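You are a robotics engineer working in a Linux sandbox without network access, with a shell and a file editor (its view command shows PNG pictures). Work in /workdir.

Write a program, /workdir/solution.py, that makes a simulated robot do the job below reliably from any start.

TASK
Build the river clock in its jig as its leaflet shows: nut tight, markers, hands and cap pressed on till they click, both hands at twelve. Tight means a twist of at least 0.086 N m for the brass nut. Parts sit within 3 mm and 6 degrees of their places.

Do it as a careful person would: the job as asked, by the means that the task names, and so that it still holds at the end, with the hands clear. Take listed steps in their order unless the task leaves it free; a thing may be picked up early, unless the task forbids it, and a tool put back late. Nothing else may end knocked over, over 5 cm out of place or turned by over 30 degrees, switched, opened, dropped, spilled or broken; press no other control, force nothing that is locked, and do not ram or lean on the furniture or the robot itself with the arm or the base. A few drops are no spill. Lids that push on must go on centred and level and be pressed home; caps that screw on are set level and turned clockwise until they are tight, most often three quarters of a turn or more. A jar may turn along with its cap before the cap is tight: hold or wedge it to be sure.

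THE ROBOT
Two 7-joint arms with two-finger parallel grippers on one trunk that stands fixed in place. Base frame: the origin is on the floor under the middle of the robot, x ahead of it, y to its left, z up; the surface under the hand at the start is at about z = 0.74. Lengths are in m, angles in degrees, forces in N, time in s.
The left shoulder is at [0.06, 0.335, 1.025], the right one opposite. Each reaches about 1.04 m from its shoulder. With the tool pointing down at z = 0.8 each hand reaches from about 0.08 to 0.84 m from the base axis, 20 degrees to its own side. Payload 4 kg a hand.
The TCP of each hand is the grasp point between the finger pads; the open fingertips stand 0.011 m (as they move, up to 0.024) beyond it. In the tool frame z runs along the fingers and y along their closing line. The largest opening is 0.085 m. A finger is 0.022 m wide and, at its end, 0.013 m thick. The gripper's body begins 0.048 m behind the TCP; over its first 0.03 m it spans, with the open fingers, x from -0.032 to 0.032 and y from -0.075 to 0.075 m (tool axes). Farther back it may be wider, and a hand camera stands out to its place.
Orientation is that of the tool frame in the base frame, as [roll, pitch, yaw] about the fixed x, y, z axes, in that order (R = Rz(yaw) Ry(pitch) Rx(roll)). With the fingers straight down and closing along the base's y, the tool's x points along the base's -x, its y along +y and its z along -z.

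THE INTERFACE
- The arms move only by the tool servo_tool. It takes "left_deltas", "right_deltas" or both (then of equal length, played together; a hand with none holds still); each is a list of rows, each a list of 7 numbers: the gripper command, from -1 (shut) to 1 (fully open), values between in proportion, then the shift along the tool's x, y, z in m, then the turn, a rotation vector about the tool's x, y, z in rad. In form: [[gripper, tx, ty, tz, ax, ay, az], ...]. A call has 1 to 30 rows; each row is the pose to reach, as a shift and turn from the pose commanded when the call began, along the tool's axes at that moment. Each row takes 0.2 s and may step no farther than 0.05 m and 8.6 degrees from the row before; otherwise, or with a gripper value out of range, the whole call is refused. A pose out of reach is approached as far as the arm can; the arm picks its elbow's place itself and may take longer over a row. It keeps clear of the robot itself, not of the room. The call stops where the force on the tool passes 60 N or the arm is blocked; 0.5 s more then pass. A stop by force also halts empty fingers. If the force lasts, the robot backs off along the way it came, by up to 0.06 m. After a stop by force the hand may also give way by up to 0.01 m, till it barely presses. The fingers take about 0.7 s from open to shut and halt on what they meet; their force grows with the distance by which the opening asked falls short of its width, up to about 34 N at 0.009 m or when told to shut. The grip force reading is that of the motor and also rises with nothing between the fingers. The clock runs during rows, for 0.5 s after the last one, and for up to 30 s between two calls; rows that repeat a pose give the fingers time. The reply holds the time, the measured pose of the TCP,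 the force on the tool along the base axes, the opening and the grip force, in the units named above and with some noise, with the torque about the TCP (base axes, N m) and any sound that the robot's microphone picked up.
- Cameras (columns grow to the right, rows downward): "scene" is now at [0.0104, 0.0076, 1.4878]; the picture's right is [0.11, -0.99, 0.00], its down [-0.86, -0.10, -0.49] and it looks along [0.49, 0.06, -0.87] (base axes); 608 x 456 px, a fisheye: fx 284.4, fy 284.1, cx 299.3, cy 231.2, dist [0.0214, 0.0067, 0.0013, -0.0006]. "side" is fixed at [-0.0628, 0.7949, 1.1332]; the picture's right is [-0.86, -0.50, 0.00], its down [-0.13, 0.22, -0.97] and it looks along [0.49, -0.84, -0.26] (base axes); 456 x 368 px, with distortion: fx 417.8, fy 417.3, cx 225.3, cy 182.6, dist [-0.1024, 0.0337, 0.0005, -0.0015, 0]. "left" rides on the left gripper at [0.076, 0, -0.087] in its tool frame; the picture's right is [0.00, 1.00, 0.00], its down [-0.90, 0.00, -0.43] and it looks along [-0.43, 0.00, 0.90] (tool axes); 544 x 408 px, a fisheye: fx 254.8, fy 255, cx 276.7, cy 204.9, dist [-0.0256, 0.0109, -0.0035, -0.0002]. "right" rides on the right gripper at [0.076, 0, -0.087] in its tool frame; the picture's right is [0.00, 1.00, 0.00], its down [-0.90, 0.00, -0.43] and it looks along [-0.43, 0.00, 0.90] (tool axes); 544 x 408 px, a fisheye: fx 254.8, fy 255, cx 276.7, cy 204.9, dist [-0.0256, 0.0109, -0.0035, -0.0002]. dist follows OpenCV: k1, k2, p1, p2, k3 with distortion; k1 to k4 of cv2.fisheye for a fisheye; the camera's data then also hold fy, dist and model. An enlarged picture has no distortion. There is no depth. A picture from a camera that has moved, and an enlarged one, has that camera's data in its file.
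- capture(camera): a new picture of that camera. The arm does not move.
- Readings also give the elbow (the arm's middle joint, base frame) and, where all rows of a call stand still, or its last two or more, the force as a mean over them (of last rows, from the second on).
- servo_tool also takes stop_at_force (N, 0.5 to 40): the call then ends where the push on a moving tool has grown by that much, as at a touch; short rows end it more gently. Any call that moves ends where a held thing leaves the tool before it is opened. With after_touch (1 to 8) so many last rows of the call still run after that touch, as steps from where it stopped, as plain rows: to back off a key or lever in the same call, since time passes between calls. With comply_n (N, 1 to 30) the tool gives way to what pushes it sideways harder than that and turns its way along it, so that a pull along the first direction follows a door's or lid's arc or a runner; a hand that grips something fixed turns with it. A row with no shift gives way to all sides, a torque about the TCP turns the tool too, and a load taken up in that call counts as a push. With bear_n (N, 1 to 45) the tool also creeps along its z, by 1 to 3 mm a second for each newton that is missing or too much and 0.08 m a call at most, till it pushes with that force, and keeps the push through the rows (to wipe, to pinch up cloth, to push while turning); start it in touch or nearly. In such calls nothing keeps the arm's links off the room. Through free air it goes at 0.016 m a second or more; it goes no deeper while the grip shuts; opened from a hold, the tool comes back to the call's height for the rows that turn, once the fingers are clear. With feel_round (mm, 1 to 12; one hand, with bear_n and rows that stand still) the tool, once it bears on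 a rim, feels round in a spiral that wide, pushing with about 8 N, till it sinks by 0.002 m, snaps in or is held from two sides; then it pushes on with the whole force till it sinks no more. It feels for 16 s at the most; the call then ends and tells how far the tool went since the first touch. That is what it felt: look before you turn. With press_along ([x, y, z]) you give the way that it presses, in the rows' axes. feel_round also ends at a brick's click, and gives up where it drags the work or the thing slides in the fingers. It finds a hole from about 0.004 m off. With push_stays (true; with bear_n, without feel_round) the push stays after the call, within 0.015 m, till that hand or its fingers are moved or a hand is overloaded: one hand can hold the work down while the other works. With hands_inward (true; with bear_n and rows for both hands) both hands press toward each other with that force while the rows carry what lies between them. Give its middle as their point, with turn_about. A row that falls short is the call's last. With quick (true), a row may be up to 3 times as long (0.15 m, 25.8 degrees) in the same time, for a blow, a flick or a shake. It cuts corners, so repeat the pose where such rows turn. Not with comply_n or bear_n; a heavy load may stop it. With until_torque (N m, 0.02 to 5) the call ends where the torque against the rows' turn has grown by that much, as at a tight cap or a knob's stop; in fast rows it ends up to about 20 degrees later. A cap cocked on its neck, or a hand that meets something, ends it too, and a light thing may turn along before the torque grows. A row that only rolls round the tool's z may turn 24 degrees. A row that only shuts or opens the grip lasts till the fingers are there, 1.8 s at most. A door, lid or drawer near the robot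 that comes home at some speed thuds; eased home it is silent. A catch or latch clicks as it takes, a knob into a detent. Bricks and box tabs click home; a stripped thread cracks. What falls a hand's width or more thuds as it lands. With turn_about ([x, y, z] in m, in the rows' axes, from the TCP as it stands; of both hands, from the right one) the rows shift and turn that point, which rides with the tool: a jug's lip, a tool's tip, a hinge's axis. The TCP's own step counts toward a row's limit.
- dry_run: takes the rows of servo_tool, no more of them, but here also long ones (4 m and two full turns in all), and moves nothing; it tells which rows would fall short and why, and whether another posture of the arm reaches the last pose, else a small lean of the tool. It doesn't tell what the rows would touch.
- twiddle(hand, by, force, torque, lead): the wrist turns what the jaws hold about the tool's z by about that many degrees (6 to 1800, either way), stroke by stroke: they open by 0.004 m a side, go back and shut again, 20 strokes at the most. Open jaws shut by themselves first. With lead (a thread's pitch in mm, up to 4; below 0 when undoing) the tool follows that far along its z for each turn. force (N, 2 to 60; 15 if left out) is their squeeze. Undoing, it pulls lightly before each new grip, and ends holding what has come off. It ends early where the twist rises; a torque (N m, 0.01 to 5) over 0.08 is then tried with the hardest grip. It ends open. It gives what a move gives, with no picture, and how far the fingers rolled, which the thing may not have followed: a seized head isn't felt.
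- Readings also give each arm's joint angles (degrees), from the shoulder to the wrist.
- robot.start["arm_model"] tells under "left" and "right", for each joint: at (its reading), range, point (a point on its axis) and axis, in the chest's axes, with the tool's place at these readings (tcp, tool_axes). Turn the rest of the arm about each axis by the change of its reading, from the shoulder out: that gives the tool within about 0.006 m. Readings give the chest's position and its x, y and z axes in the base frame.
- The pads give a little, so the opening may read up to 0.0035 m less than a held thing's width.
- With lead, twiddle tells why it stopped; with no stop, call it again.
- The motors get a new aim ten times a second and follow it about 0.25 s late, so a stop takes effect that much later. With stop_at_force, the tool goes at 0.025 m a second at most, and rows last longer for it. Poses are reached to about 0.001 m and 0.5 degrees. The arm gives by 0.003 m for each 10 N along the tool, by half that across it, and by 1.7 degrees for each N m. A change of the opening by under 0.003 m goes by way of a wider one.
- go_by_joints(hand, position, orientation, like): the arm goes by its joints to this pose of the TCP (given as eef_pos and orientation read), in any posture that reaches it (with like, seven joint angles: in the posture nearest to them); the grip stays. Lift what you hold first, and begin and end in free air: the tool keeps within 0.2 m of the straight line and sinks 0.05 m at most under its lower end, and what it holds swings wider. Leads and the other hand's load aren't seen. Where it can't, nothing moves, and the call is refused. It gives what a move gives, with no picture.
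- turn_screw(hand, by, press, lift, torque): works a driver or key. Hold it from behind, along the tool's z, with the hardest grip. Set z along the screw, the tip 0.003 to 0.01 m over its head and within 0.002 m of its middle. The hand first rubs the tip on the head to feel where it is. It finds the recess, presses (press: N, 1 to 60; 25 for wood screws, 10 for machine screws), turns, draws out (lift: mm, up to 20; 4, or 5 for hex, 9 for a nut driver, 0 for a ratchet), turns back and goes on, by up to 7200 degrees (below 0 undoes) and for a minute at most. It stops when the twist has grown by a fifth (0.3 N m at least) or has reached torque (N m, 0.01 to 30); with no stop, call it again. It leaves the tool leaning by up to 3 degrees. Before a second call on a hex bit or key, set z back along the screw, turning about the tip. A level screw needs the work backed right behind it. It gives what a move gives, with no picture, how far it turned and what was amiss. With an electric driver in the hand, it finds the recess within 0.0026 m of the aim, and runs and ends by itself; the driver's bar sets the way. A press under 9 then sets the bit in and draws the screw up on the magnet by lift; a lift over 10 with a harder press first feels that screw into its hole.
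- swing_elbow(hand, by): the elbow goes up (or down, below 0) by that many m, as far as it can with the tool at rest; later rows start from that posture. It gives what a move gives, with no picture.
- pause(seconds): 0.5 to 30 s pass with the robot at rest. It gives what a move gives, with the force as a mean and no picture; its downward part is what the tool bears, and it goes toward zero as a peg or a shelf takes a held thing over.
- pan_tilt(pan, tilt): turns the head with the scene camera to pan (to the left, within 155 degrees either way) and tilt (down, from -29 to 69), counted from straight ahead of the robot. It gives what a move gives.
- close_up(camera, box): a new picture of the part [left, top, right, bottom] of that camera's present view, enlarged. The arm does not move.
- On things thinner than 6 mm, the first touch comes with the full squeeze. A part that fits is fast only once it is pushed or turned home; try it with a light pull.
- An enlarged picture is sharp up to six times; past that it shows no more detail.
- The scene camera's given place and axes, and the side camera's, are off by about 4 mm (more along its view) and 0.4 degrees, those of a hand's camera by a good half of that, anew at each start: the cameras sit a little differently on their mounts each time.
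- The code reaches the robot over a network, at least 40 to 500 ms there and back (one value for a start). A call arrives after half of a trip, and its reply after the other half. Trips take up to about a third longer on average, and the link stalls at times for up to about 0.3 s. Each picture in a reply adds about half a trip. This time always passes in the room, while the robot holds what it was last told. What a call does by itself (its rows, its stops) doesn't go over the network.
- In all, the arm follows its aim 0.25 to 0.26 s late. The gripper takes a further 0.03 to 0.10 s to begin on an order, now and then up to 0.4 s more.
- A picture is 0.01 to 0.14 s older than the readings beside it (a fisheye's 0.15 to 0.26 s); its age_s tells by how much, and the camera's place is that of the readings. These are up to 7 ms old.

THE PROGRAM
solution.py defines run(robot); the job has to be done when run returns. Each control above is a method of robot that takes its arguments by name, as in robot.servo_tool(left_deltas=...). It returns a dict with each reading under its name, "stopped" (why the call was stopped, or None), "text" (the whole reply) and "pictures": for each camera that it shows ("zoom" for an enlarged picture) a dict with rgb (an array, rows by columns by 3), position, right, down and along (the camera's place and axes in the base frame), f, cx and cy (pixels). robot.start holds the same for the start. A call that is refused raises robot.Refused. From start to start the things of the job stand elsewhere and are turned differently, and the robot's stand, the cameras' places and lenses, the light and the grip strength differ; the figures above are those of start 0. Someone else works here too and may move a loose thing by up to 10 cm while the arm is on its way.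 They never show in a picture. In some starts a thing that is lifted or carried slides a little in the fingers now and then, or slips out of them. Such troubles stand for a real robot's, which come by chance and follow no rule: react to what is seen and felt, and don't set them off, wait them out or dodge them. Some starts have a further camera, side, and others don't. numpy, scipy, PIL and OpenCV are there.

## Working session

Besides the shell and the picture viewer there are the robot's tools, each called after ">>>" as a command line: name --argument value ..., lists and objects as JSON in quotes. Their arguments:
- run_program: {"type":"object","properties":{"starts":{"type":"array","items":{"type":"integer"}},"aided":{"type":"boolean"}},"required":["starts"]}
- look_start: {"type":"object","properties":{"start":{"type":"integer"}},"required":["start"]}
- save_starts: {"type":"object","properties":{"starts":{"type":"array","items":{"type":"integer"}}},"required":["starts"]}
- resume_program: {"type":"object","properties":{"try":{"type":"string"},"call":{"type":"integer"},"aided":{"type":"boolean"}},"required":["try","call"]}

Start 0 reads:
t: 0.0
left_eef_pos: [0.4424, 0.127, 1.1182]
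left_orientation: [-180.0, 0.0, -180.0]
left_ft_force: [1.2, 0.4, -0.1]
left_moment: [0.0, -0.02, 0.01]
left_opening: 0.0854
left_grasp_force: 0.1
left_joint angles: [4.5, 19.7, -35.3, 72.9, 11.2, 90.8, 142.0]
left_elbow: [0.197, 0.3287, 1.4221]
right_eef_pos: [0.4655, -0.2809, 1.0298]
right_orientation: [180.0, 0.0, -180.0]
right_ft_force: [0.1, -0.8, 0.1]
right_moment: [0.0, 0.03, 0.02]
right_opening: 0.0851
right_grasp_force: 0.2
right_joint angles: [-39.5, 32.7, -75.4, 90.6, 31.9, 81.6, 141.6]
right_elbow: [0.226, -0.4793, 1.3825]
chest position: [-0.0, 0.0, 1.0262]
chest axes: [[1.0, 0.0004, 0.0], [-0.0004, 1.0, 0.0], [0.0, 0.0, 1.0]]
head pan, tilt: [6.5, 60.4]
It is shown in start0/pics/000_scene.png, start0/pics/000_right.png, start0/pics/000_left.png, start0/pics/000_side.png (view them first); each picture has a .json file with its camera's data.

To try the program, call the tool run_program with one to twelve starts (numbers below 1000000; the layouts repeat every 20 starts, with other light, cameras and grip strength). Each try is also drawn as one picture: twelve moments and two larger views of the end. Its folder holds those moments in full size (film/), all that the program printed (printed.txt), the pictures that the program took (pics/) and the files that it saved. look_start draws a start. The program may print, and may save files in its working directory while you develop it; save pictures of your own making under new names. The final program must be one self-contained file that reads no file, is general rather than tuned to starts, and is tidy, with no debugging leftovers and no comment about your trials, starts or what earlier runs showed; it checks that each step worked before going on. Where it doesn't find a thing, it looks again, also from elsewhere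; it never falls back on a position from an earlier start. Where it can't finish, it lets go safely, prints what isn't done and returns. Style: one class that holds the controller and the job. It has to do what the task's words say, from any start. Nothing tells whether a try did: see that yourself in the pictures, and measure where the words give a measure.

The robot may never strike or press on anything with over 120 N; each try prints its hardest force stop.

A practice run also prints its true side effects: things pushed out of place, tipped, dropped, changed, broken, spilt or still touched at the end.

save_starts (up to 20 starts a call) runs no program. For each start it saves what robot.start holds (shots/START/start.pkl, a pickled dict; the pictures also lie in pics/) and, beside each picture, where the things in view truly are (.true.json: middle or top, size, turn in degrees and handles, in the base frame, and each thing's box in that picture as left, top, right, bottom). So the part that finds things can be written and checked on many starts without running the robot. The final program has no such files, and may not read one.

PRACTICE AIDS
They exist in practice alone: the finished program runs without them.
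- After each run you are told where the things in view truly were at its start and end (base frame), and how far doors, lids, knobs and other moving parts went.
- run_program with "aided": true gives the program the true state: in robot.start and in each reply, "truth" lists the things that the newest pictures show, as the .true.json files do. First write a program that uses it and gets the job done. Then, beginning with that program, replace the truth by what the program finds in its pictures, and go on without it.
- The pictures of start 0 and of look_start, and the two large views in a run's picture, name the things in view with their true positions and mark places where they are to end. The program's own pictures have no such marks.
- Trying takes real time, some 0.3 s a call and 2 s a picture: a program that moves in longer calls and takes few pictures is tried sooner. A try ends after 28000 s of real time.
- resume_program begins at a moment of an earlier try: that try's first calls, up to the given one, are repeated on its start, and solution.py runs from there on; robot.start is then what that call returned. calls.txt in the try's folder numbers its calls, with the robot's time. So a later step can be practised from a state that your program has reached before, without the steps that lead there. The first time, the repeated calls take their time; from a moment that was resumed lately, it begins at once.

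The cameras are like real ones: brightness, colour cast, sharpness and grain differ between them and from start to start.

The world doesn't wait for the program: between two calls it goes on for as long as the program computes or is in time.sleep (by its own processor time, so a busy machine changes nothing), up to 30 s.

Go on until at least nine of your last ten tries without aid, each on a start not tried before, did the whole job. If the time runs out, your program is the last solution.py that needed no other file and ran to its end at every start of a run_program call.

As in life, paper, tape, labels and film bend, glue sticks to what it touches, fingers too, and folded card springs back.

```bash
cd /workdir; ls -laR . | head -50; cat start0/pics/*.json; nproc; free -g; python3 -c "import cv2, scipy, numpy; print(cv2.__version__, scipy.__version__, numpy.__version__)"
```

```text
.:
total 16
drwxr-xr-x  4 agent agent 4096 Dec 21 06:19 .
drwxr-xr-x 22 root  root  4096 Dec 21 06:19 ..
drwxr-xr-x  2 agent agent 4096 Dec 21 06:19 pics
drwxr-xr-x  3 agent agent 4096 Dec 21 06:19 start0

./pics:
total 8
drwxr-xr-x 2 agent agent 4096 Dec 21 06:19 .
drwxr-xr-x 4 agent agent 4096 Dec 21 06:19 ..

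./start0:
total 12
drwxr-xr-x 3 agent agent 4096 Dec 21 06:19 .
drwxr-xr-x 4 agent agent 4096 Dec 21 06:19 ..
drwxr-xr-x 2 agent agent 4096 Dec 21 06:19 pics

./start0/pics:
total 1224
drwxr-xr-x 2 agent agent   4096 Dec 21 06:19 .
drwxr-xr-x 3 agent agent   4096 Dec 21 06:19 ..
-rw-r--r-- 1 agent agent    273 Jan  1  1970 000_left.json
-rw-r--r-- 1 agent agent 331310 Jan  1  1970 000_left.png
-rw-r--r-- 1 agent agent    274 Jan  1  1970 000_right.json
-rw-r--r-- 1 agent agent 306957 Jan  1  1970 000_right.png
-rw-r--r-- 1 agent agent    273 Jan  1  1970 000_scene.json
-rw-r--r-- 1 agent agent 362605 Jan  1  1970 000_scene.png
-rw-r--r-- 1 agent agent    278 Jan  1  1970 000_side.json
-rw-r--r-- 1 agent agent 222769 Jan  1  1970 000_side.png
{"position": [0.3652, 0.1283, 1.2058], "right": [0.0012, 1.0, 0.0014], "down": [0.9028, -0.0017, 0.4301], "along": [0.4301, 0.0007, -0.9028], "f": 254.8, "cx": 276.7, "cy": 204.9, "fy": 255.0, "dist": [-0.0256, 0.0109, -0.0035, -0.0002], "model": "fisheye", "age_s": 0.167}{"position": [0.3886, -0.2807, 1.1183], "right": [-0.0014, 1.0, 0.0015], "down": [0.9026, 0.0006, 0.4305], "along": [0.4305, 0.0019, -0.9026], "f": 254.8, "cx": 276.7, "cy": 204.9, "fy": 255.0, "dist": [-0.0256, 0.0109, -0.0035, -0.0002], "model": "fisheye", "age_s": 0.183}{"position": [0.0104, 0.0076, 1.4878], "right": [0.1139, -0.9935, 0.0], "down": [-0.8639, -0.099, -0.4939], "along": [0.4906, 0.0562, -0.8695], "f": 284.4, "cx": 299.3, "cy": 231.2, "fy": 284.1, "dist": [0.0214, 0.0067, 0.0013, -0.0006], "model": "fisheye", "age_s": 0.245}{"position": [-0.0628, 0.7949, 1.1332], "right": [-0.8647, -0.5023, 0.0], "down": [-0.1283, 0.2208, -0.9668], "along": [0.4856, -0.836, -0.2554], "f": 417.8, "cx": 225.3, "cy": 182.6, "fy": 417.3, "dist": [-0.1024, 0.0337, 0.0005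, -0.0015, 0], "model": "radial", "age_s": 0.054}2
               total        used        free      shared  buff/cache   available
Mem:               3           0           3           0           0           3
Swap:              0           0           0
4.12.0 1.16.1 2.3.5
```

View /workdir/start0/pics/000_scene.png

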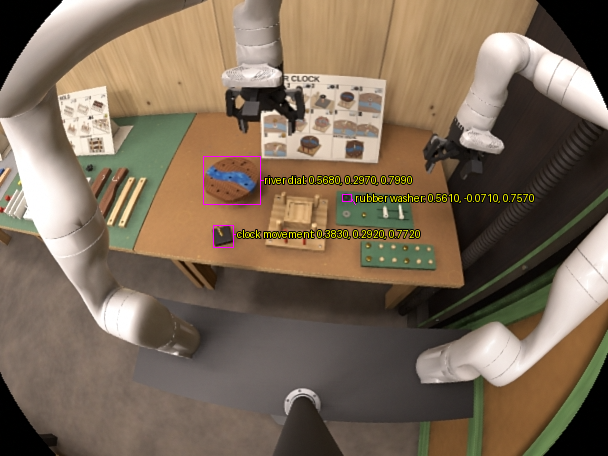

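View /workdir/start0/pics/000_right.png

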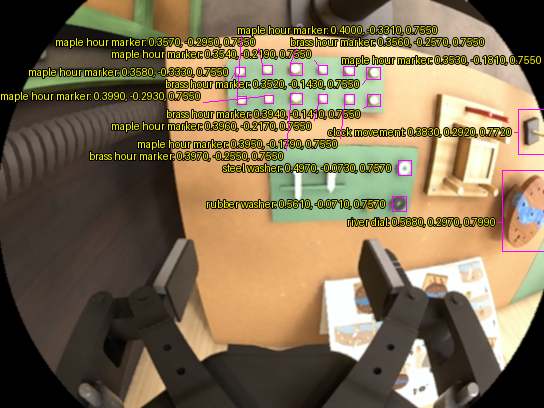

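View /workdir/start0/pics/000_left.png

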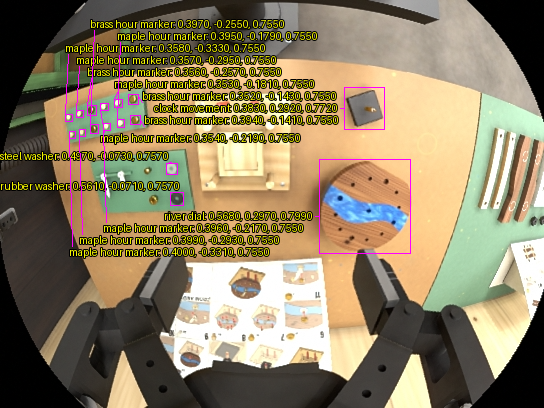

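View /workdir/start0/pics/000_side.png

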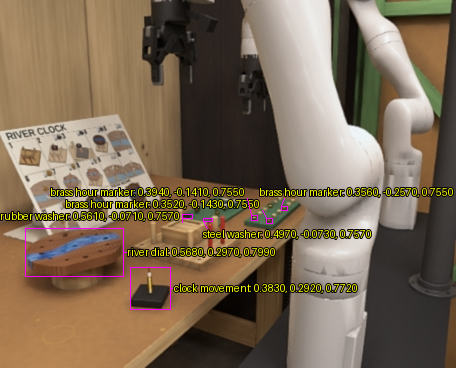

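>>> save_starts --starts '[0,1,2,3,4,5,6,7,8,9,10,11,12,13,14,15,16,17,18,19]'

```text
shots/0: start.pkl, pics/000_scene.true.json, pics/000_right.true.json, pics/000_left.true.json, pics/000_side.true.json
shots/1: start.pkl, pics/000_scene.true.json, pics/000_right.true.json, pics/000_left.true.json, pics/000_side.true.json
shots/2: start.pkl, pics/000_scene.true.json, pics/000_right.true.json, pics/000_left.true.json, pics/000_side.true.json
shots/3: start.pkl, pics/000_scene.true.json, pics/000_right.true.json, pics/000_left.true.json, pics/000_side.true.json
shots/4: start.pkl, pics/000_scene.true.json, pics/000_right.true.json, pics/000_left.true.json, pics/000_side.true.json
shots/5: start.pkl, pics/000_scene.true.json, pics/000_right.true.json, pics/000_left.true.json, pics/000_side.true.json
shots/6: start.pkl, pics/000_scene.true.json, pics/000_right.true.json, pics/000_left.true.json, pics/000_side.true.json
shots/7: start.pkl, pics/000_scene.true.json, pics/000_right.true.json, pics/000_left.true.json, pics/000_side.true.json
shots/8: start.pkl, pics/000_scene.true.json, pics/000_right.true.json, pics/000_left.true.json, pics/000_side.true.json
shots/9: start.pkl, pics/000_scene.true.json, pics/000_right.true.json, pics/000_left.true.json, pics/000_side.true.json
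shots/10: start.pkl, pics/000_scene.true.json, pics/000_right.true.json, pics/000_left.true.json, pics/000_side.true.json
shots/11: start.pkl, pics/000_scene.true.json, pics/000_right.true.json, pics/000_left.true.json, pics/000_side.true.json
shots/12: start.pkl, pics/000_scene.true.json, pics/000_right.true.json, pics/000_left.true.json, pics/000_side.true.json
shots/13: start.pkl, pics/000_scene.true.json, pics/000_right.true.json, pics/000_left.true.json, pics/000_side.true.json
shots/14: start.pkl, pics/000_scene.true.json, pics/000_right.true.json, pics/000_left.true.json, pics/000_side.true.json
shots/15: start.pkl, pics/000_scene.true.json, pics/000_right.true.json, pics/000_left.true.json, pics/000_side.true.json
shots/16: start.pkl, pics/000_scene.true.json, pics/000_right.true.json, pics/000_left.true.json, pics/000_side.true.json
shots/17: start.pkl, pics/000_scene.true.json, pics/000_right.true.json, pics/000_left.true.json, pics/000_side.true.json
shots/18: start.pkl, pics/000_scene.true.json, pics/000_right.true.json, pics/000_left.true.json, pics/000_side.true.json
shots/19: start.pkl, pics/000_scene.true.json, pics/000_right.true.json, pics/000_left.true.json, pics/000_side.true.json
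```

```bash
cd /workdir; ls -R shots | head -40; cat shots/0/pics/*.true.json
```

```text
shots:
0
1
10
11
12
13
14
15
16
17
18
19
2
3
4
5
6
7
8
9

shots/0:
pics
start.pkl

shots/0/pics:
000_left.json
000_left.png
000_left.true.json
000_right.json
000_right.png
000_right.true.json
000_scene.json
000_scene.png
000_scene.true.json
000_side.json
000_side.png
000_side.true.json

{"time_s": 0.0, "things": [{"name": "clock movement", "centre": [0.383, 0.292, 0.772], "size": [0.056, 0.056, 0.064], "yaw": -68.0, "tilt": 0, "foot_top_z": [0.74, 0.804], "box": [344, 87, 384, 129]}, {"name": "river dial", "centre": [0.568, 0.297, 0.799], "size": [0.18, 0.169, 0.018], "yaw": -113.0, "tilt": 0, "foot_top_z": [0.79, 0.808], "box": [319, 159, 410, 253]}, {"name": "rubber washer", "centre": [0.561, -0.071, 0.757], "size": [0.028, 0.028, 0.003], "yaw": -88.0, "tilt": 0, "foot_top_z": [0.756, 0.759], "box": [170, 192, 183, 205]}, {"name": "steel washer", "centre": [0.497, -0.073, 0.757], "size": [0.023, 0.023, 0.002], "yaw": -88.0, "tilt": 0, "foot_top_z": [0.756, 0.758], "box": [166, 163, 177, 174]}, {"name": "brass hour marker", "centre": [0.352, -0.143, 0.755], "size": [0.016, 0.016, 0.017], "yaw": -88.0, "tilt": 0, "foot_top_z": [0.746, 0.763], "box": [128, 94, 138, 104]}, {"name": "maple hour marker", "centre": [0.353, -0.181, 0.755], "size": [0.012, 0.012, 0.017], "yaw": -88.0, "tilt": 0, "foot_top_z": [0.746, 0.763], "box": [114, 99, 122, 107]}, {"name": "maple hour marker", "centre": [0.354, -0.219, 0.755], "size": [0.012, 0.012, 0.017], "yaw": -88.0, "tilt": 0, "foot_top_z": [0.746, 0.763], "box": [100, 103, 108, 110]}, {"name": "brass hour marker", "centre": [0.356, -0.257, 0.755], "size": [0.016, 0.016, 0.017], "yaw": -88.0, "tilt": 0, "foot_top_z": [0.746, 0.763], "box": [87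, 105, 96, 115]}, {"name": "maple hour marker", "centre": [0.357, -0.295, 0.755], "size": [0.012, 0.012, 0.017], "yaw": -88.0, "tilt": 0, "foot_top_z": [0.746, 0.763], "box": [76, 110, 83, 117]}, {"name": "maple hour marker", "centre": [0.358, -0.333, 0.755], "size": [0.012, 0.012, 0.017], "yaw": -88.0, "tilt": 0, "foot_top_z": [0.746, 0.763], "box": [65, 114, 72, 121]}, {"name": "brass hour marker", "centre": [0.394, -0.141, 0.755], "size": [0.016, 0.016, 0.017], "yaw": -88.0, "tilt": 0, "foot_top_z": [0.746, 0.763], "box": [130, 115, 140, 124]}, {"name": "maple hour marker", "centre": [0.395, -0.179, 0.755], "size": [0.012, 0.012, 0.017], "yaw": -88.0, "tilt": 0, "foot_top_z": [0.746, 0.763], "box": [117, 119, 124, 127]}, {"name": "maple hour marker", "centre": [0.396, -0.217, 0.755], "size": [0.012, 0.012, 0.017], "yaw": -88.0, "tilt": 0, "foot_top_z": [0.746, 0.763], "box": [103, 123, 110, 130]}, {"name": "brass hour marker", "centre": [0.397, -0.255, 0.755], "size": [0.016, 0.016, 0.017], "yaw": -88.0, "tilt": 0, "foot_top_z": [0.746, 0.763], "box": [90, 124, 98, 133]}, {"name": "maple hour marker", "centre": [0.399, -0.293, 0.755], "size": [0.012, 0.012, 0.017], "yaw": -88.0, "tilt": 0, "foot_top_z": [0.746, 0.763], "box": [79, 129, 85, 136]}, {"name": "maple hour marker", "centre": [0.4, -0.331, 0.755], "size": [0.012, 0.012, 0.017], "yaw": -88.0, "tilt": 0, "foot_top_z": [0.746, 0.763], "box": [69, 131, 75, 138]}]}{"time_s": 0.0, "things": [{"name": "clock movement", "centre": [0.383, 0.292, 0.772], "size": [0.056, 0.056, 0.064], "yaw": -68.0, "tilt": 0, "foot_top_z": [0.74, 0.804], "box": [518, 109, 551, 154]}, {"name": "river dial", "centre": [0.568, 0.297, 0.799], "size": [0.18, 0.169, 0.018], "yaw": -113.0, "tilt": 0, "foot_top_z": [0.79, 0.808], "box": [502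, 170, 550, 251]}, {"name": "rubber washer", "centre": [0.561, -0.071, 0.757], "size": [0.028, 0.028, 0.003], "yaw": -88.0, "tilt": 0, "foot_top_z": [0.756, 0.759], "box": [392, 196, 406, 211]}, {"name": "steel washer", "centre": [0.497, -0.073, 0.757], "size": [0.023, 0.023, 0.002], "yaw": -88.0, "tilt": 0, "foot_top_z": [0.756, 0.758], "box": [398, 160, 411, 175]}, {"name": "brass hour marker", "centre": [0.352, -0.143, 0.755], "size": [0.016, 0.016, 0.017], "yaw": -88.0, "tilt": 0, "foot_top_z": [0.746, 0.763], "box": [366, 67, 380, 79]}, {"name": "maple hour marker", "centre": [0.353, -0.181, 0.755], "size": [0.012, 0.012, 0.017], "yaw": -88.0, "tilt": 0, "foot_top_z": [0.746, 0.763], "box": [343, 66, 354, 75]}, {"name": "maple hour marker", "centre": [0.354, -0.219, 0.755], "size": [0.012, 0.012, 0.017], "yaw": -88.0, "tilt": 0, "foot_top_z": [0.746, 0.763], "box": [318, 65, 327, 74]}, {"name": "brass hour marker", "centre": [0.356, -0.257, 0.755], "size": [0.016, 0.016, 0.017], "yaw": -88.0, "tilt": 0, "foot_top_z": [0.746, 0.763], "box": [290, 63, 302, 75]}, {"name": "maple hour marker", "centre": [0.357, -0.295, 0.755], "size": [0.012, 0.012, 0.017], "yaw": -88.0, "tilt": 0, "foot_top_z": [0.746, 0.763], "box": [262, 65, 272, 74]}, {"name": "maple hour marker", "centre": [0.358, -0.333, 0.755], "size": [0.012, 0.012, 0.017], "yaw": -88.0, "tilt": 0, "foot_top_z": [0.746, 0.763], "box": [235, 67, 245, 76]}, {"name": "brass hour marker", "centre": [0.394, -0.141, 0.755], "size": [0.016, 0.016, 0.017], "yaw": -88.0, "tilt": 0, "foot_top_z": [0.746, 0.763], "box": [367, 94, 380, 106]}, {"name": "maple hour marker", "centre": [0.395, -0.179, 0.755], "size": [0.012, 0.012, 0.017], "yaw": -88.0, "tilt": 0, "foot_top_z": [0.746, 0.763], "box": [344, 94, 354, 104]}, {"name":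 "maple hour marker", "centre": [0.396, -0.217, 0.755], "size": [0.012, 0.012, 0.017], "yaw": -88.0, "tilt": 0, "foot_top_z": [0.746, 0.763], "box": [318, 94, 327, 103]}, {"name": "brass hour marker", "centre": [0.397, -0.255, 0.755], "size": [0.016, 0.016, 0.017], "yaw": -88.0, "tilt": 0, "foot_top_z": [0.746, 0.763], "box": [290, 93, 302, 104]}, {"name": "maple hour marker", "centre": [0.399, -0.293, 0.755], "size": [0.012, 0.012, 0.017], "yaw": -88.0, "tilt": 0, "foot_top_z": [0.746, 0.763], "box": [264, 95, 273, 103]}, {"name": "maple hour marker", "centre": [0.4, -0.331, 0.755], "size": [0.012, 0.012, 0.017], "yaw": -88.0, "tilt": 0, "foot_top_z": [0.746, 0.763], "box": [237, 96, 246, 104]}]}{"time_s": 0.0, "things": [{"name": "clock movement", "centre": [0.383, 0.292, 0.772], "size": [0.056, 0.056, 0.064], "yaw": -68.0, "tilt": 0, "foot_top_z": [0.74, 0.804], "box": [213, 225, 233, 247]}, {"name": "river dial", "centre": [0.568, 0.297, 0.799], "size": [0.18, 0.169, 0.018], "yaw": -113.0, "tilt": 0, "foot_top_z": [0.79, 0.808], "box": [203, 156, 260, 204]}, {"name": "rubber washer", "centre": [0.561, -0.071, 0.757], "size": [0.028, 0.028, 0.003], "yaw": -88.0, "tilt": 0, "foot_top_z": [0.756, 0.759], "box": [342, 194, 351, 201]}, {"name": "steel washer", "centre": [0.497, -0.073, 0.757], "size": [0.023, 0.023, 0.002], "yaw": -88.0, "tilt": 0, "foot_top_z": [0.756, 0.758]}, {"name": "brass hour marker", "centre": [0.352, -0.143, 0.755], "size": [0.016, 0.016, 0.017], "yaw": -88.0, "tilt": 0, "foot_top_z": [0.746, 0.763]}, {"name": "maple hour marker", "centre": [0.353, -0.181, 0.755], "size": [0.012, 0.012, 0.017], "yaw": -88.0, "tilt": 0, "foot_top_z": [0.746, 0.763]}, {"name": "maple hour marker", "centre": [0.354, -0.219, 0.755], "size": [0.012, 0.012, 0.017], "yaw":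 -88.0, "tilt": 0, "foot_top_z": [0.746, 0.763]}, {"name": "brass hour marker", "centre": [0.356, -0.257, 0.755], "size": [0.016, 0.016, 0.017], "yaw": -88.0, "tilt": 0, "foot_top_z": [0.746, 0.763]}, {"name": "maple hour marker", "centre": [0.357, -0.295, 0.755], "size": [0.012, 0.012, 0.017], "yaw": -88.0, "tilt": 0, "foot_top_z": [0.746, 0.763]}, {"name": "maple hour marker", "centre": [0.358, -0.333, 0.755], "size": [0.012, 0.012, 0.017], "yaw": -88.0, "tilt": 0, "foot_top_z": [0.746, 0.763]}, {"name": "brass hour marker", "centre": [0.394, -0.141, 0.755], "size": [0.016, 0.016, 0.017], "yaw": -88.0, "tilt": 0, "foot_top_z": [0.746, 0.763]}, {"name": "maple hour marker", "centre": [0.395, -0.179, 0.755], "size": [0.012, 0.012, 0.017], "yaw": -88.0, "tilt": 0, "foot_top_z": [0.746, 0.763]}, {"name": "maple hour marker", "centre": [0.396, -0.217, 0.755], "size": [0.012, 0.012, 0.017], "yaw": -88.0, "tilt": 0, "foot_top_z": [0.746, 0.763]}, {"name": "brass hour marker", "centre": [0.397, -0.255, 0.755], "size": [0.016, 0.016, 0.017], "yaw": -88.0, "tilt": 0, "foot_top_z": [0.746, 0.763]}, {"name": "maple hour marker", "centre": [0.399, -0.293, 0.755], "size": [0.012, 0.012, 0.017], "yaw": -88.0, "tilt": 0, "foot_top_z": [0.746, 0.763]}, {"name": "maple hour marker", "centre": [0.4, -0.331, 0.755], "size": [0.012, 0.012, 0.017], "yaw": -88.0, "tilt": 0, "foot_top_z": [0.746, 0.763]}]}{"time_s": 0.0, "things": [{"name": "clock movement", "centre": [0.383, 0.292, 0.772], "size": [0.056, 0.056, 0.064], "yaw": -68.0, "tilt": 0, "foot_top_z": [0.74, 0.804], "box": [130, 267, 170, 309]}, {"name": "river dial", "centre": [0.568, 0.297, 0.799], "size": [0.18, 0.169, 0.018], "yaw": -113.0, "tilt": 0, "foot_top_z": [0.79, 0.808], "box": [25, 228, 123, 276]}, {"name": "rubber washer",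 "centre": [0.561, -0.071, 0.757], "size": [0.028, 0.028, 0.003], "yaw": -88.0, "tilt": 0, "foot_top_z": [0.756, 0.759], "box": [182, 214, 192, 218]}, {"name": "steel washer", "centre": [0.497, -0.073, 0.757], "size": [0.023, 0.023, 0.002], "yaw": -88.0, "tilt": 0, "foot_top_z": [0.756, 0.758], "box": [203, 218, 212, 221]}, {"name": "brass hour marker", "centre": [0.352, -0.143, 0.755], "size": [0.016, 0.016, 0.017], "yaw": -88.0, "tilt": 0, "foot_top_z": [0.746, 0.763], "box": [266, 218, 272, 223]}, {"name": "maple hour marker", "centre": [0.353, -0.181, 0.755], "size": [0.012, 0.012, 0.017], "yaw": -88.0, "tilt": 0, "foot_top_z": [0.746, 0.763]}, {"name": "maple hour marker", "centre": [0.354, -0.219, 0.755], "size": [0.012, 0.012, 0.017], "yaw": -88.0, "tilt": 0, "foot_top_z": [0.746, 0.763]}, {"name": "brass hour marker", "centre": [0.356, -0.257, 0.755], "size": [0.016, 0.016, 0.017], "yaw": -88.0, "tilt": 0, "foot_top_z": [0.746, 0.763], "box": [281, 206, 287, 210]}, {"name": "maple hour marker", "centre": [0.357, -0.295, 0.755], "size": [0.012, 0.012, 0.017], "yaw": -88.0, "tilt": 0, "foot_top_z": [0.746, 0.763]}, {"name": "maple hour marker", "centre": [0.358, -0.333, 0.755], "size": [0.012, 0.012, 0.017], "yaw": -88.0, "tilt": 0, "foot_top_z": [0.746, 0.763]}, {"name": "brass hour marker", "centre": [0.394, -0.141, 0.755], "size": [0.016, 0.016, 0.017], "yaw": -88.0, "tilt": 0, "foot_top_z": [0.746, 0.763], "box": [251, 215, 257, 220]}, {"name": "maple hour marker", "centre": [0.395, -0.179, 0.755], "size": [0.012, 0.012, 0.017], "yaw": -88.0, "tilt": 0, "foot_top_z": [0.746, 0.763]}, {"name": "maple hour marker", "centre": [0.396, -0.217, 0.755], "size": [0.012, 0.012, 0.017], "yaw": -88.0, "tilt": 0, "foot_top_z": [0.746, 0.763]}, {"name": "brass hour marker",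 "centre": [0.397, -0.255, 0.755], "size": [0.016, 0.016, 0.017], "yaw": -88.0, "tilt": 0, "foot_top_z": [0.746, 0.763]}, {"name": "maple hour marker", "centre": [0.399, -0.293, 0.755], "size": [0.012, 0.012, 0.017], "yaw": -88.0, "tilt": 0, "foot_top_z": [0.746, 0.763]}, {"name": "maple hour marker", "centre": [0.4, -0.331, 0.755], "size": [0.012, 0.012, 0.017], "yaw": -88.0, "tilt": 0, "foot_top_z": [0.746, 0.763]}]}
```

```bash
cd /workdir; cat > /tmp/a.py <<'E'
import pickle, json, numpy as np, glob
from PIL import Image
s=pickle.load(open('shots/0/start.pkl','rb'))
for k,v in s.items():
    if k=='pictures':
        for c,p in v.items(): print(c,{a:(b.shape if hasattr(b,'shape') and a=='rgb' else b) for a,b in p.items()})
    else: print(k,repr(v))
ims=[]
for i in range(20):
    s=pickle.load(open(f'shots/{i}/start.pkl','rb'))
    ims.append(s['pictures']['scene']['rgb'])
    th={}
    for f in glob.glob(f'shots/{i}/pics/*.true.json'):
        for t in json.load(open(f))['things']:
            th.setdefault(t['name'],t)
    print(i, list(s['pictures']), s['left_eef_pos'],s['right_eef_pos'], s.get('head pan, tilt'), s['chest position'], s['chest axes'][0])
    for n,t in th.items(): print('   ',n,t['centre'],t['size'],t['yaw'],t['foot_top_z'])
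for k in range(0,20,4):
    Image.fromarray(np.vstack([np.hstack(ims[k:k+2]),np.hstack(ims[k+2:k+4])])).save(f'/tmp/sc{k}.png')
E
python3 /tmp/a.py
```

```text
stopped None
text 't: 0.0\nleft_eef_pos: [0.4424, 0.127, 1.1182]\nleft_orientation: [-180.0, 0.0, -180.0]\nleft_ft_force: [1.2, 0.4, -0.1]\nleft_moment: [0.0, -0.02, 0.01]\nleft_opening: 0.0854\nleft_grasp_force: 0.1\nleft_joint angles: [4.5, 19.7, -35.3, 72.9, 11.2, 90.8, 142.0]\nleft_elbow: [0.197, 0.3287, 1.4221]\nright_eef_pos: [0.4655, -0.2809, 1.0298]\nright_orientation: [180.0, 0.0, -180.0]\nright_ft_force: [0.1, -0.8, 0.1]\nright_moment: [0.0, 0.03, 0.02]\nright_opening: 0.0851\nright_grasp_force: 0.2\nright_joint angles: [-39.5, 32.7, -75.4, 90.6, 31.9, 81.6, 141.6]\nright_elbow: [0.226, -0.4793, 1.3825]\nchest position: [-0.0, 0.0, 1.0262]\nchest axes: [[1.0, 0.0004, 0.0], [-0.0004, 1.0, 0.0], [0.0, 0.0, 1.0]]\nhead pan, tilt: [6.5, 60.4]'
t 0.0
left_eef_pos [0.4424, 0.127, 1.1182]
left_orientation [-180.0, 0.0, -180.0]
left_ft_force [1.2, 0.4, -0.1]
left_moment [0.0, -0.02, 0.01]
left_opening 0.0854
left_grasp_force 0.1
left_joint angles [4.5, 19.7, -35.3, 72.9, 11.2, 90.8, 142.0]
left_elbow [0.197, 0.3287, 1.4221]
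right_eef_pos [0.4655, -0.2809, 1.0298]
right_orientation [180.0, 0.0, -180.0]
right_ft_force [0.1, -0.8, 0.1]
right_moment [0.0, 0.03, 0.02]
right_opening 0.0851
right_grasp_force 0.2
right_joint angles [-39.5, 32.7, -75.4, 90.6, 31.9, 81.6, 141.6]
right_elbow [0.226, -0.4793, 1.3825]
chest position [-0.0, 0.0, 1.0262]
chest axes [[1.0, 0.0004, 0.0], [-0.0004, 1.0, 0.0], [0.0, 0.0, 1.0]]
head pan, tilt [6.5, 60.4]
scene {'position': array([0.0104, 0.0076, 1.4878]), 'right': array([ 0.1139, -0.9935,  0.    ]), 'down': array([-0.8639, -0.099 , -0.4939]), 'along': array([ 0.4906,  0.0562, -0.8695]), 'f': 284.4, 'cx': 299.3, 'cy': 231.2, 'fy': 284.1, 'dist': array([ 0.0214,  0.0067,  0.0013, -0.0006]), 'model': 'fisheye', 'age_s': 0.245, 'rgb': (456, 608, 3)}
right {'position': array([ 0.3886, -0.2807,  1.1183]), 'right': array([-0.0014,  1.    ,  0.0015]), 'down': array([9.026e-01, 6.000e-04, 4.305e-01]), 'along': array([ 0.4305,  0.0019, -0.9026]), 'f': 254.8, 'cx': 276.7, 'cy': 204.9, 'fy': 255.0, 'dist': array([-0.0256,  0.0109, -0.0035, -0.0002]), 'model': 'fisheye', 'age_s': 0.183, 'rgb': (408, 544, 3)}
left {'position': array([0.3652, 0.1283, 1.2058]), 'right': array([0.0012, 1.    , 0.0014]), 'down': array([ 0.9028, -0.0017,  0.4301]), 'along': array([ 4.301e-01,  7.000e-04, -9.028e-01]), 'f': 254.8, 'cx': 276.7, 'cy': 204.9, 'fy': 255.0, 'dist': array([-0.0256,  0.0109, -0.0035, -0.0002]), 'model': 'fisheye', 'age_s': 0.167, 'rgb': (408, 544, 3)}
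side {'position': array([-0.0628,  0.7949,  1.1332]), 'right': array([-0.8647, -0.5023,  0.    ]), 'down': array([-0.1283,  0.2208, -0.9668]), 'along': array([ 0.4856, -0.836 , -0.2554]), 'f': 417.8, 'cx': 225.3, 'cy': 182.6, 'fy': 417.3, 'dist': array([-0.1024,  0.0337,  0.0005, -0.0015,  0.    ]), 'model': 'radial', 'age_s': 0.054, 'rgb': (368, 456, 3)}
0 ['scene', 'right', 'left', 'side'] [0.4424, 0.127, 1.1182] [0.4655, -0.2809, 1.0298] [6.5, 60.4] [-0.0, 0.0, 1.0262] [1.0, 0.0004, 0.0]
    clock movement [0.383, 0.292, 0.772] [0.056, 0.056, 0.064] -68.0 [0.74, 0.804]
    river dial [0.568, 0.297, 0.799] [0.18, 0.169, 0.018] -113.0 [0.79, 0.808]
    rubber washer [0.561, -0.071, 0.757] [0.028, 0.028, 0.003] -88.0 [0.756, 0.759]
    steel washer [0.497, -0.073, 0.757] [0.023, 0.023, 0.002] -88.0 [0.756, 0.758]
    brass hour marker [0.352, -0.143, 0.755] [0.016, 0.016, 0.017] -88.0 [0.746, 0.763]
    maple hour marker [0.353, -0.181, 0.755] [0.012, 0.012, 0.017] -88.0 [0.746, 0.763]
1 ['scene', 'right', 'left', 'side'] [0.5129, 0.1784, 1.0417] [0.4664, -0.2771, 1.041] [0.2, 58.9] [-0.0012, -0.0, 1.0253] [1.0, 0.0004, 0.0]
    clock movement [0.38, 0.268, 0.772] [0.056, 0.056, 0.064] -82.0 [0.74, 0.804]
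    river dial [0.549, 0.302, 0.799] [0.18, 0.169, 0.018] -70.0 [0.79, 0.808]
    rubber washer [0.624, -0.129, 0.757] [0.028, 0.028, 0.003] -92.0 [0.756, 0.759]
    steel washer [0.56, -0.127, 0.757] [0.023, 0.023, 0.002] -92.0 [0.756, 0.758]
    brass hour marker [0.353, -0.059, 0.755] [0.016, 0.016, 0.017] -86.0 [0.746, 0.763]
    maple hour marker [0.356, -0.097, 0.755] [0.012, 0.012, 0.017] -86.0 [0.746, 0.763]
2 ['scene', 'right', 'left', 'side'] [0.451, 0.0916, 1.1202] [0.4098, -0.2084, 1.1157] [-1.6, 51.9] [0.0001, 0.0006, 1.0241] [1.0, 0.0004, 0.0]
    clock movement [0.388, 0.263, 0.772] [0.056, 0.056, 0.064] -76.0 [0.74, 0.804]
    river dial [0.599, 0.29, 0.799] [0.18, 0.169, 0.018] -100.0 [0.79, 0.808]
    rubber washer [0.554, -0.144, 0.757] [0.028, 0.028, 0.003] -60.0 [0.756, 0.759]
    steel washer [0.499, -0.176, 0.757] [0.023, 0.023, 0.002] -60.0 [0.756, 0.758]
    brass hour marker [0.36, -0.106, 0.755] [0.016, 0.016, 0.017] -85.0 [0.746, 0.763]
    maple hour marker [0.364, -0.143, 0.755] [0.012, 0.012, 0.017] -85.0 [0.746, 0.763]
3 ['scene', 'right', 'left', 'side'] [0.3729, 0.0481, 1.0426] [0.4347, -0.3265, 1.088] [6.8, 59.2] [0.0007, -0.0001, 1.0238] [1.0, 0.0004, 0.0]
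    clock movement [0.432, 0.22, 0.772] [0.056, 0.056, 0.064] -125.0 [0.74, 0.804]
    river dial [0.416, 0.421, 0.799] [0.18, 0.169, 0.018] -124.0 [0.79, 0.808]
    rubber washer [0.609, -0.119, 0.757] [0.028, 0.028, 0.003] -93.0 [0.756, 0.759]
    steel washer [0.545, -0.116, 0.757] [0.023, 0.023, 0.002] -93.0 [0.756, 0.758]
    brass hour marker [0.351, -0.151, 0.755] [0.016, 0.016, 0.017] -80.0 [0.746, 0.763]
    maple hour marker [0.358, -0.188, 0.755] [0.012, 0.012, 0.017] -80.0 [0.746, 0.763]
4 ['scene', 'right', 'left', 'side'] [0.5308, 0.1175, 1.0133] [0.4887, -0.2393, 1.035] [21.5, 59.8] [0.0004, 0.0001, 1.0252] [1.0, 0.0004, 0.0]
    clock movement [0.38, 0.289, 0.772] [0.056, 0.056, 0.064] -98.0 [0.74, 0.804]
    river dial [0.546, 0.268, 0.799] [0.18, 0.169, 0.018] -111.0 [0.79, 0.808]
    rubber washer [0.614, -0.104, 0.757] [0.028, 0.028, 0.003] -89.0 [0.756, 0.759]
    steel washer [0.55, -0.104, 0.757] [0.023, 0.023, 0.002] -89.0 [0.756, 0.758]
    brass hour marker [0.375, -0.071, 0.755] [0.016, 0.016, 0.017] -98.0 [0.746, 0.763]
    maple hour marker [0.37, -0.108, 0.755] [0.012, 0.012, 0.017] -98.0 [0.746, 0.763]
5 ['scene', 'right', 'left', 'side'] [0.5197, 0.1567, 1.0376] [0.4625, -0.2863, 1.0768] [-6.3, 50.1] [0.0003, -0.001, 1.0256] [1.0, 0.0004, 0.0]
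    clock movement [0.377, 0.261, 0.772] [0.056, 0.056, 0.064] -109.0 [0.74, 0.804]
    river dial [0.549, 0.27, 0.799] [0.18, 0.169, 0.018] -120.0 [0.79, 0.808]
    rubber washer [0.672, -0.15, 0.757] [0.028, 0.028, 0.003] -113.0 [0.756, 0.759]
    steel washer [0.613, -0.126, 0.757] [0.023, 0.023, 0.002] -113.0 [0.756, 0.758]
    brass hour marker [0.348, -0.092, 0.755] [0.016, 0.016, 0.017] -77.0 [0.746, 0.763]
    maple hour marker [0.356, -0.129, 0.755] [0.012, 0.012, 0.017] -77.0 [0.746, 0.763]
6 ['scene', 'right', 'left', 'side'] [0.4416, 0.1273, 1.0497] [0.4801, -0.2547, 1.0809] [-2.2, 59.5] [0.0005, -0.0, 1.0259] [1.0, 0.0004, 0.0]
    clock movement [0.392, 0.244, 0.772] [0.056, 0.056, 0.064] -74.0 [0.74, 0.804]
    river dial [0.546, 0.356, 0.799] [0.18, 0.169, 0.018] -98.0 [0.79, 0.808]
    rubber washer [0.59, -0.149, 0.757] [0.028, 0.028, 0.003] -84.0 [0.756, 0.759]
    steel washer [0.527, -0.156, 0.757] [0.023, 0.023, 0.002] -84.0 [0.756, 0.758]
    brass hour marker [0.344, -0.104, 0.755] [0.016, 0.016, 0.017] -77.0 [0.746, 0.763]
    maple hour marker [0.353, -0.141, 0.755] [0.012, 0.012, 0.017] -77.0 [0.746, 0.763]
7 ['scene', 'right', 'left', 'side'] [0.5195, 0.1584, 1.013] [0.5126, -0.3226, 1.0274] [28.5, 41.0] [-0.0004, 0.0014, 1.0248] [1.0, 0.0, 0.0]
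    clock movement [0.373, 0.248, 0.772] [0.056, 0.056, 0.064] -78.0 [0.74, 0.804]
    river dial [0.552, 0.374, 0.799] [0.18, 0.169, 0.018] -110.0 [0.79, 0.808]
    rubber washer [0.643, -0.115, 0.757] [0.028, 0.028, 0.003] -101.0 [0.756, 0.759]
    steel washer [0.58, -0.103, 0.757] [0.023, 0.023, 0.002] -101.0 [0.756, 0.758]
    brass hour marker [0.406, -0.086, 0.755] [0.016, 0.016, 0.017] -99.0 [0.746, 0.763]
    maple hour marker [0.401, -0.124, 0.755] [0.012, 0.012, 0.017] -99.0 [0.746, 0.763]
8 ['scene', 'right', 'left', 'side'] [0.4352, 0.1495, 1.0625] [0.4582, -0.2902, 1.0487] [-2.0, 59.8] [0.0005, 0.0, 1.0258] [1.0, 0.0, 0.0]
    clock movement [0.359, 0.274, 0.772] [0.056, 0.056, 0.064] -77.0 [0.74, 0.804]
    river dial [0.534, 0.337, 0.799] [0.18, 0.169, 0.018] -65.0 [0.79, 0.808]
    rubber washer [0.632, -0.119, 0.757] [0.028, 0.028, 0.003] -94.0 [0.756, 0.759]
    steel washer [0.568, -0.115, 0.757] [0.023, 0.023, 0.002] -94.0 [0.756, 0.758]
    brass hour marker [0.403, -0.109, 0.755] [0.016, 0.016, 0.017] -99.0 [0.746, 0.763]
    maple hour marker [0.398, -0.147, 0.755] [0.012, 0.012, 0.017] -99.0 [0.746, 0.763]
9 ['scene', 'right', 'left', 'side'] [0.4536, 0.071, 1.0375] [0.4401, -0.3201, 1.077] [-11.1, 47.8] [-0.0005, -0.0004, 1.0255] [1.0, 0.0004, 0.0]
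    clock movement [0.378, 0.217, 0.772] [0.056, 0.056, 0.064] -106.0 [0.74, 0.804]
    river dial [0.572, 0.303, 0.799] [0.18, 0.169, 0.018] -122.0 [0.79, 0.808]
    rubber washer [0.616, -0.14, 0.757] [0.028, 0.028, 0.003] -83.0 [0.756, 0.759]
    steel washer [0.553, -0.148, 0.757] [0.023, 0.023, 0.002] -83.0 [0.756, 0.758]
    brass hour marker [0.404, -0.128, 0.755] [0.016, 0.016, 0.017] -90.0 [0.746, 0.763]
    maple hour marker [0.404, -0.166, 0.755] [0.012, 0.012, 0.017] -90.0 [0.746, 0.763]
10 ['scene', 'right', 'left', 'side'] [0.4365, 0.1481, 1.0757] [0.3947, -0.2366, 1.1068] [9.8, 55.0] [0.0004, -0.0004, 1.0256] [1.0, 0.0004, 0.0]
    clock movement [0.375, 0.248, 0.772] [0.056, 0.056, 0.064] -102.0 [0.74, 0.804]
    river dial [0.556, 0.268, 0.799] [0.18, 0.169, 0.018] -55.0 [0.79, 0.808]
    rubber washer [0.681, -0.099, 0.757] [0.028, 0.028, 0.003] -90.0 [0.756, 0.759]
    steel washer [0.617, -0.099, 0.757] [0.023, 0.023, 0.002] -90.0 [0.756, 0.758]
    brass hour marker [0.401, -0.085, 0.755] [0.016, 0.016, 0.017] -96.0 [0.746, 0.763]
    maple hour marker [0.397, -0.122, 0.755] [0.012, 0.012, 0.017] -96.0 [0.746, 0.763]
11 ['scene', 'right', 'left', 'side'] [0.5229, 0.1463, 1.0281] [0.5055, -0.3994, 1.0691] [28.2, 40.4] [-0.0002, 0.0007, 1.0247] [1.0, 0.0004, 0.0]
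    clock movement [0.357, 0.216, 0.772] [0.056, 0.056, 0.064] -95.0 [0.74, 0.804]
    river dial [0.495, 0.409, 0.799] [0.18, 0.169, 0.018] -56.0 [0.79, 0.808]
    rubber washer [0.592, -0.105, 0.757] [0.028, 0.028, 0.003] -90.0 [0.756, 0.759]
    steel washer [0.528, -0.105, 0.757] [0.023, 0.023, 0.002] -90.0 [0.756, 0.758]
    brass hour marker [0.348, -0.141, 0.755] [0.016, 0.016, 0.017] -69.0 [0.746, 0.763]
    maple hour marker [0.362, -0.176, 0.755] [0.012, 0.012, 0.017] -69.0 [0.746, 0.763]
12 ['scene', 'right', 'left', 'side'] [0.5285, 0.1275, 1.0244] [0.4602, -0.291, 1.0702] [10.0, 58.9] [0.0014, 0.0012, 1.0251] [1.0, 0.0004, 0.0]
    clock movement [0.372, 0.211, 0.772] [0.056, 0.056, 0.064] -83.0 [0.74, 0.804]
    river dial [0.563, 0.255, 0.799] [0.18, 0.169, 0.018] -96.0 [0.79, 0.808]
    rubber washer [0.576, -0.135, 0.757] [0.028, 0.028, 0.003] -89.0 [0.756, 0.759]
    steel washer [0.512, -0.137, 0.757] [0.023, 0.023, 0.002] -89.0 [0.756, 0.758]
    brass hour marker [0.355, -0.109, 0.755] [0.016, 0.016, 0.017] -95.0 [0.746, 0.763]
    maple hour marker [0.352, -0.146, 0.755] [0.012, 0.012, 0.017] -95.0 [0.746, 0.763]
13 ['scene', 'right', 'left', 'side'] [0.4329, 0.1527, 1.1161] [0.4572, -0.2944, 1.08] [-3.4, 58.6] [-0.0009, 0.0003, 1.0257] [1.0, 0.0004, 0.0]
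    clock movement [0.378, 0.235, 0.772] [0.056, 0.056, 0.064] -112.0 [0.74, 0.804]
    river dial [0.557, 0.276, 0.799] [0.18, 0.169, 0.018] -65.0 [0.79, 0.808]
    rubber washer [0.592, -0.092, 0.757] [0.028, 0.028, 0.003] -82.0 [0.756, 0.759]
    steel washer [0.528, -0.1, 0.757] [0.023, 0.023, 0.002] -82.0 [0.756, 0.758]
    brass hour marker [0.406, -0.098, 0.755] [0.016, 0.016, 0.017] -97.0 [0.746, 0.763]
    maple hour marker [0.402, -0.135, 0.755] [0.012, 0.012, 0.017] -97.0 [0.746, 0.763]
14 ['scene', 'right', 'left', 'side'] [0.5358, 0.0891, 1.0195] [0.4592, -0.3624, 1.0985] [20.4, 49.4] [-0.0002, -0.0006, 1.0259] [1.0, 0.0, 0.0]
    clock movement [0.4, 0.274, 0.772] [0.056, 0.056, 0.064] -72.0 [0.74, 0.804]
    river dial [0.581, 0.38, 0.799] [0.18, 0.169, 0.018] -113.0 [0.79, 0.808]
    rubber washer [0.623, -0.152, 0.757] [0.028, 0.028, 0.003] -100.0 [0.756, 0.759]
    steel washer [0.56, -0.141, 0.757] [0.023, 0.023, 0.002] -100.0 [0.756, 0.758]
    brass hour marker [0.368, -0.153, 0.755] [0.016, 0.016, 0.017] -79.0 [0.746, 0.763]
    maple hour marker [0.376, -0.191, 0.755] [0.012, 0.012, 0.017] -79.0 [0.746, 0.763]
15 ['scene', 'right', 'left', 'side'] [0.4527, 0.078, 1.0807] [0.4611, -0.2891, 1.0777] [-7.7, 60.7] [0.0004, -0.0003, 1.0253] [1.0, 0.0004, 0.0]
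    clock movement [0.385, 0.257, 0.772] [0.056, 0.056, 0.064] -57.0 [0.74, 0.804]
    river dial [0.547, 0.289, 0.799] [0.18, 0.169, 0.018] -98.0 [0.79, 0.808]
    rubber washer [0.609, -0.132, 0.757] [0.028, 0.028, 0.003] -91.0 [0.756, 0.759]
    steel washer [0.545, -0.131, 0.757] [0.023, 0.023, 0.002] -91.0 [0.756, 0.758]
    brass hour marker [0.371, -0.111, 0.755] [0.016, 0.016, 0.017] -80.0 [0.746, 0.763]
    maple hour marker [0.377, -0.148, 0.755] [0.012, 0.012, 0.017] -80.0 [0.746, 0.763]
16 ['scene', 'right', 'left', 'side'] [0.4499, 0.0992, 1.0537] [0.4722, -0.272, 1.0116] [25.5, 68.8] [-0.0004, 0.0006, 1.0257] [1.0, 0.0004, 0.0]
    clock movement [0.387, 0.275, 0.772] [0.056, 0.056, 0.064] -66.0 [0.74, 0.804]
    river dial [0.551, 0.352, 0.799] [0.18, 0.169, 0.018] -69.0 [0.79, 0.808]
    rubber washer [0.589, -0.083, 0.757] [0.028, 0.028, 0.003] -85.0 [0.756, 0.759]
    steel washer [0.525, -0.089, 0.757] [0.023, 0.023, 0.002] -85.0 [0.756, 0.758]
    brass hour marker [0.402, -0.118, 0.755] [0.016, 0.016, 0.017] -103.0 [0.746, 0.763]
    maple hour marker [0.393, -0.155, 0.755] [0.012, 0.012, 0.017] -103.0 [0.746, 0.763]
17 ['scene', 'right', 'left', 'side'] [0.4249, 0.1738, 1.116] [0.4657, -0.2809, 1.0864] [9.3, 52.8] [0.0002, 0.0003, 1.0254] [1.0, 0.0004, 0.0]
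    clock movement [0.405, 0.287, 0.772] [0.056, 0.056, 0.064] -104.0 [0.74, 0.804]
    river dial [0.596, 0.347, 0.799] [0.18, 0.169, 0.018] -96.0 [0.79, 0.808]
    rubber washer [0.622, -0.071, 0.757] [0.028, 0.028, 0.003] -95.0 [0.756, 0.759]
    steel washer [0.558, -0.065, 0.757] [0.023, 0.023, 0.002] -95.0 [0.756, 0.758]
    brass hour marker [0.411, -0.068, 0.755] [0.016, 0.016, 0.017] -97.0 [0.746, 0.763]
    maple hour marker [0.406, -0.105, 0.755] [0.012, 0.012, 0.017] -97.0 [0.746, 0.763]
18 ['scene', 'right', 'left', 'side'] [0.4431, 0.1258, 1.0922] [0.4382, -0.3232, 1.0749] [3.3, 45.2] [0.0001, 0.0004, 1.0244] [1.0, 0.0004, 0.0]
    clock movement [0.459, 0.226, 0.772] [0.056, 0.056, 0.064] -125.0 [0.74, 0.804]
    river dial [0.507, 0.406, 0.799] [0.18, 0.169, 0.018] -69.0 [0.79, 0.808]
    rubber washer [0.574, -0.116, 0.757] [0.028, 0.028, 0.003] -91.0 [0.756, 0.759]
    steel washer [0.51, -0.115, 0.757] [0.023, 0.023, 0.002] -91.0 [0.756, 0.758]
    brass hour marker [0.395, -0.133, 0.755] [0.016, 0.016, 0.017] -92.0 [0.746, 0.763]
    maple hour marker [0.394, -0.171, 0.755] [0.012, 0.012, 0.017] -92.0 [0.746, 0.763]
19 ['scene', 'right', 'left', 'side'] [0.5191, 0.1593, 1.0344] [0.4774, -0.2614, 1.0382] [15.9, 62.0] [-0.001, -0.0, 1.0248] [1.0, 0.0004, 0.0]
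    clock movement [0.393, 0.23, 0.772] [0.056, 0.056, 0.064] -123.0 [0.74, 0.804]
    river dial [0.469, 0.412, 0.799] [0.18, 0.169, 0.018] -75.0 [0.79, 0.808]
    rubber washer [0.592, -0.105, 0.757] [0.028, 0.028, 0.003] -90.0 [0.756, 0.759]
    steel washer [0.528, -0.105, 0.757] [0.023, 0.023, 0.002] -90.0 [0.756, 0.758]
    brass hour marker [0.401, -0.086, 0.755] [0.016, 0.016, 0.017] -105.0 [0.746, 0.763]
    maple hour marker [0.392, -0.123, 0.755] [0.012, 0.012, 0.017] -105.0 [0.746, 0.763]
```

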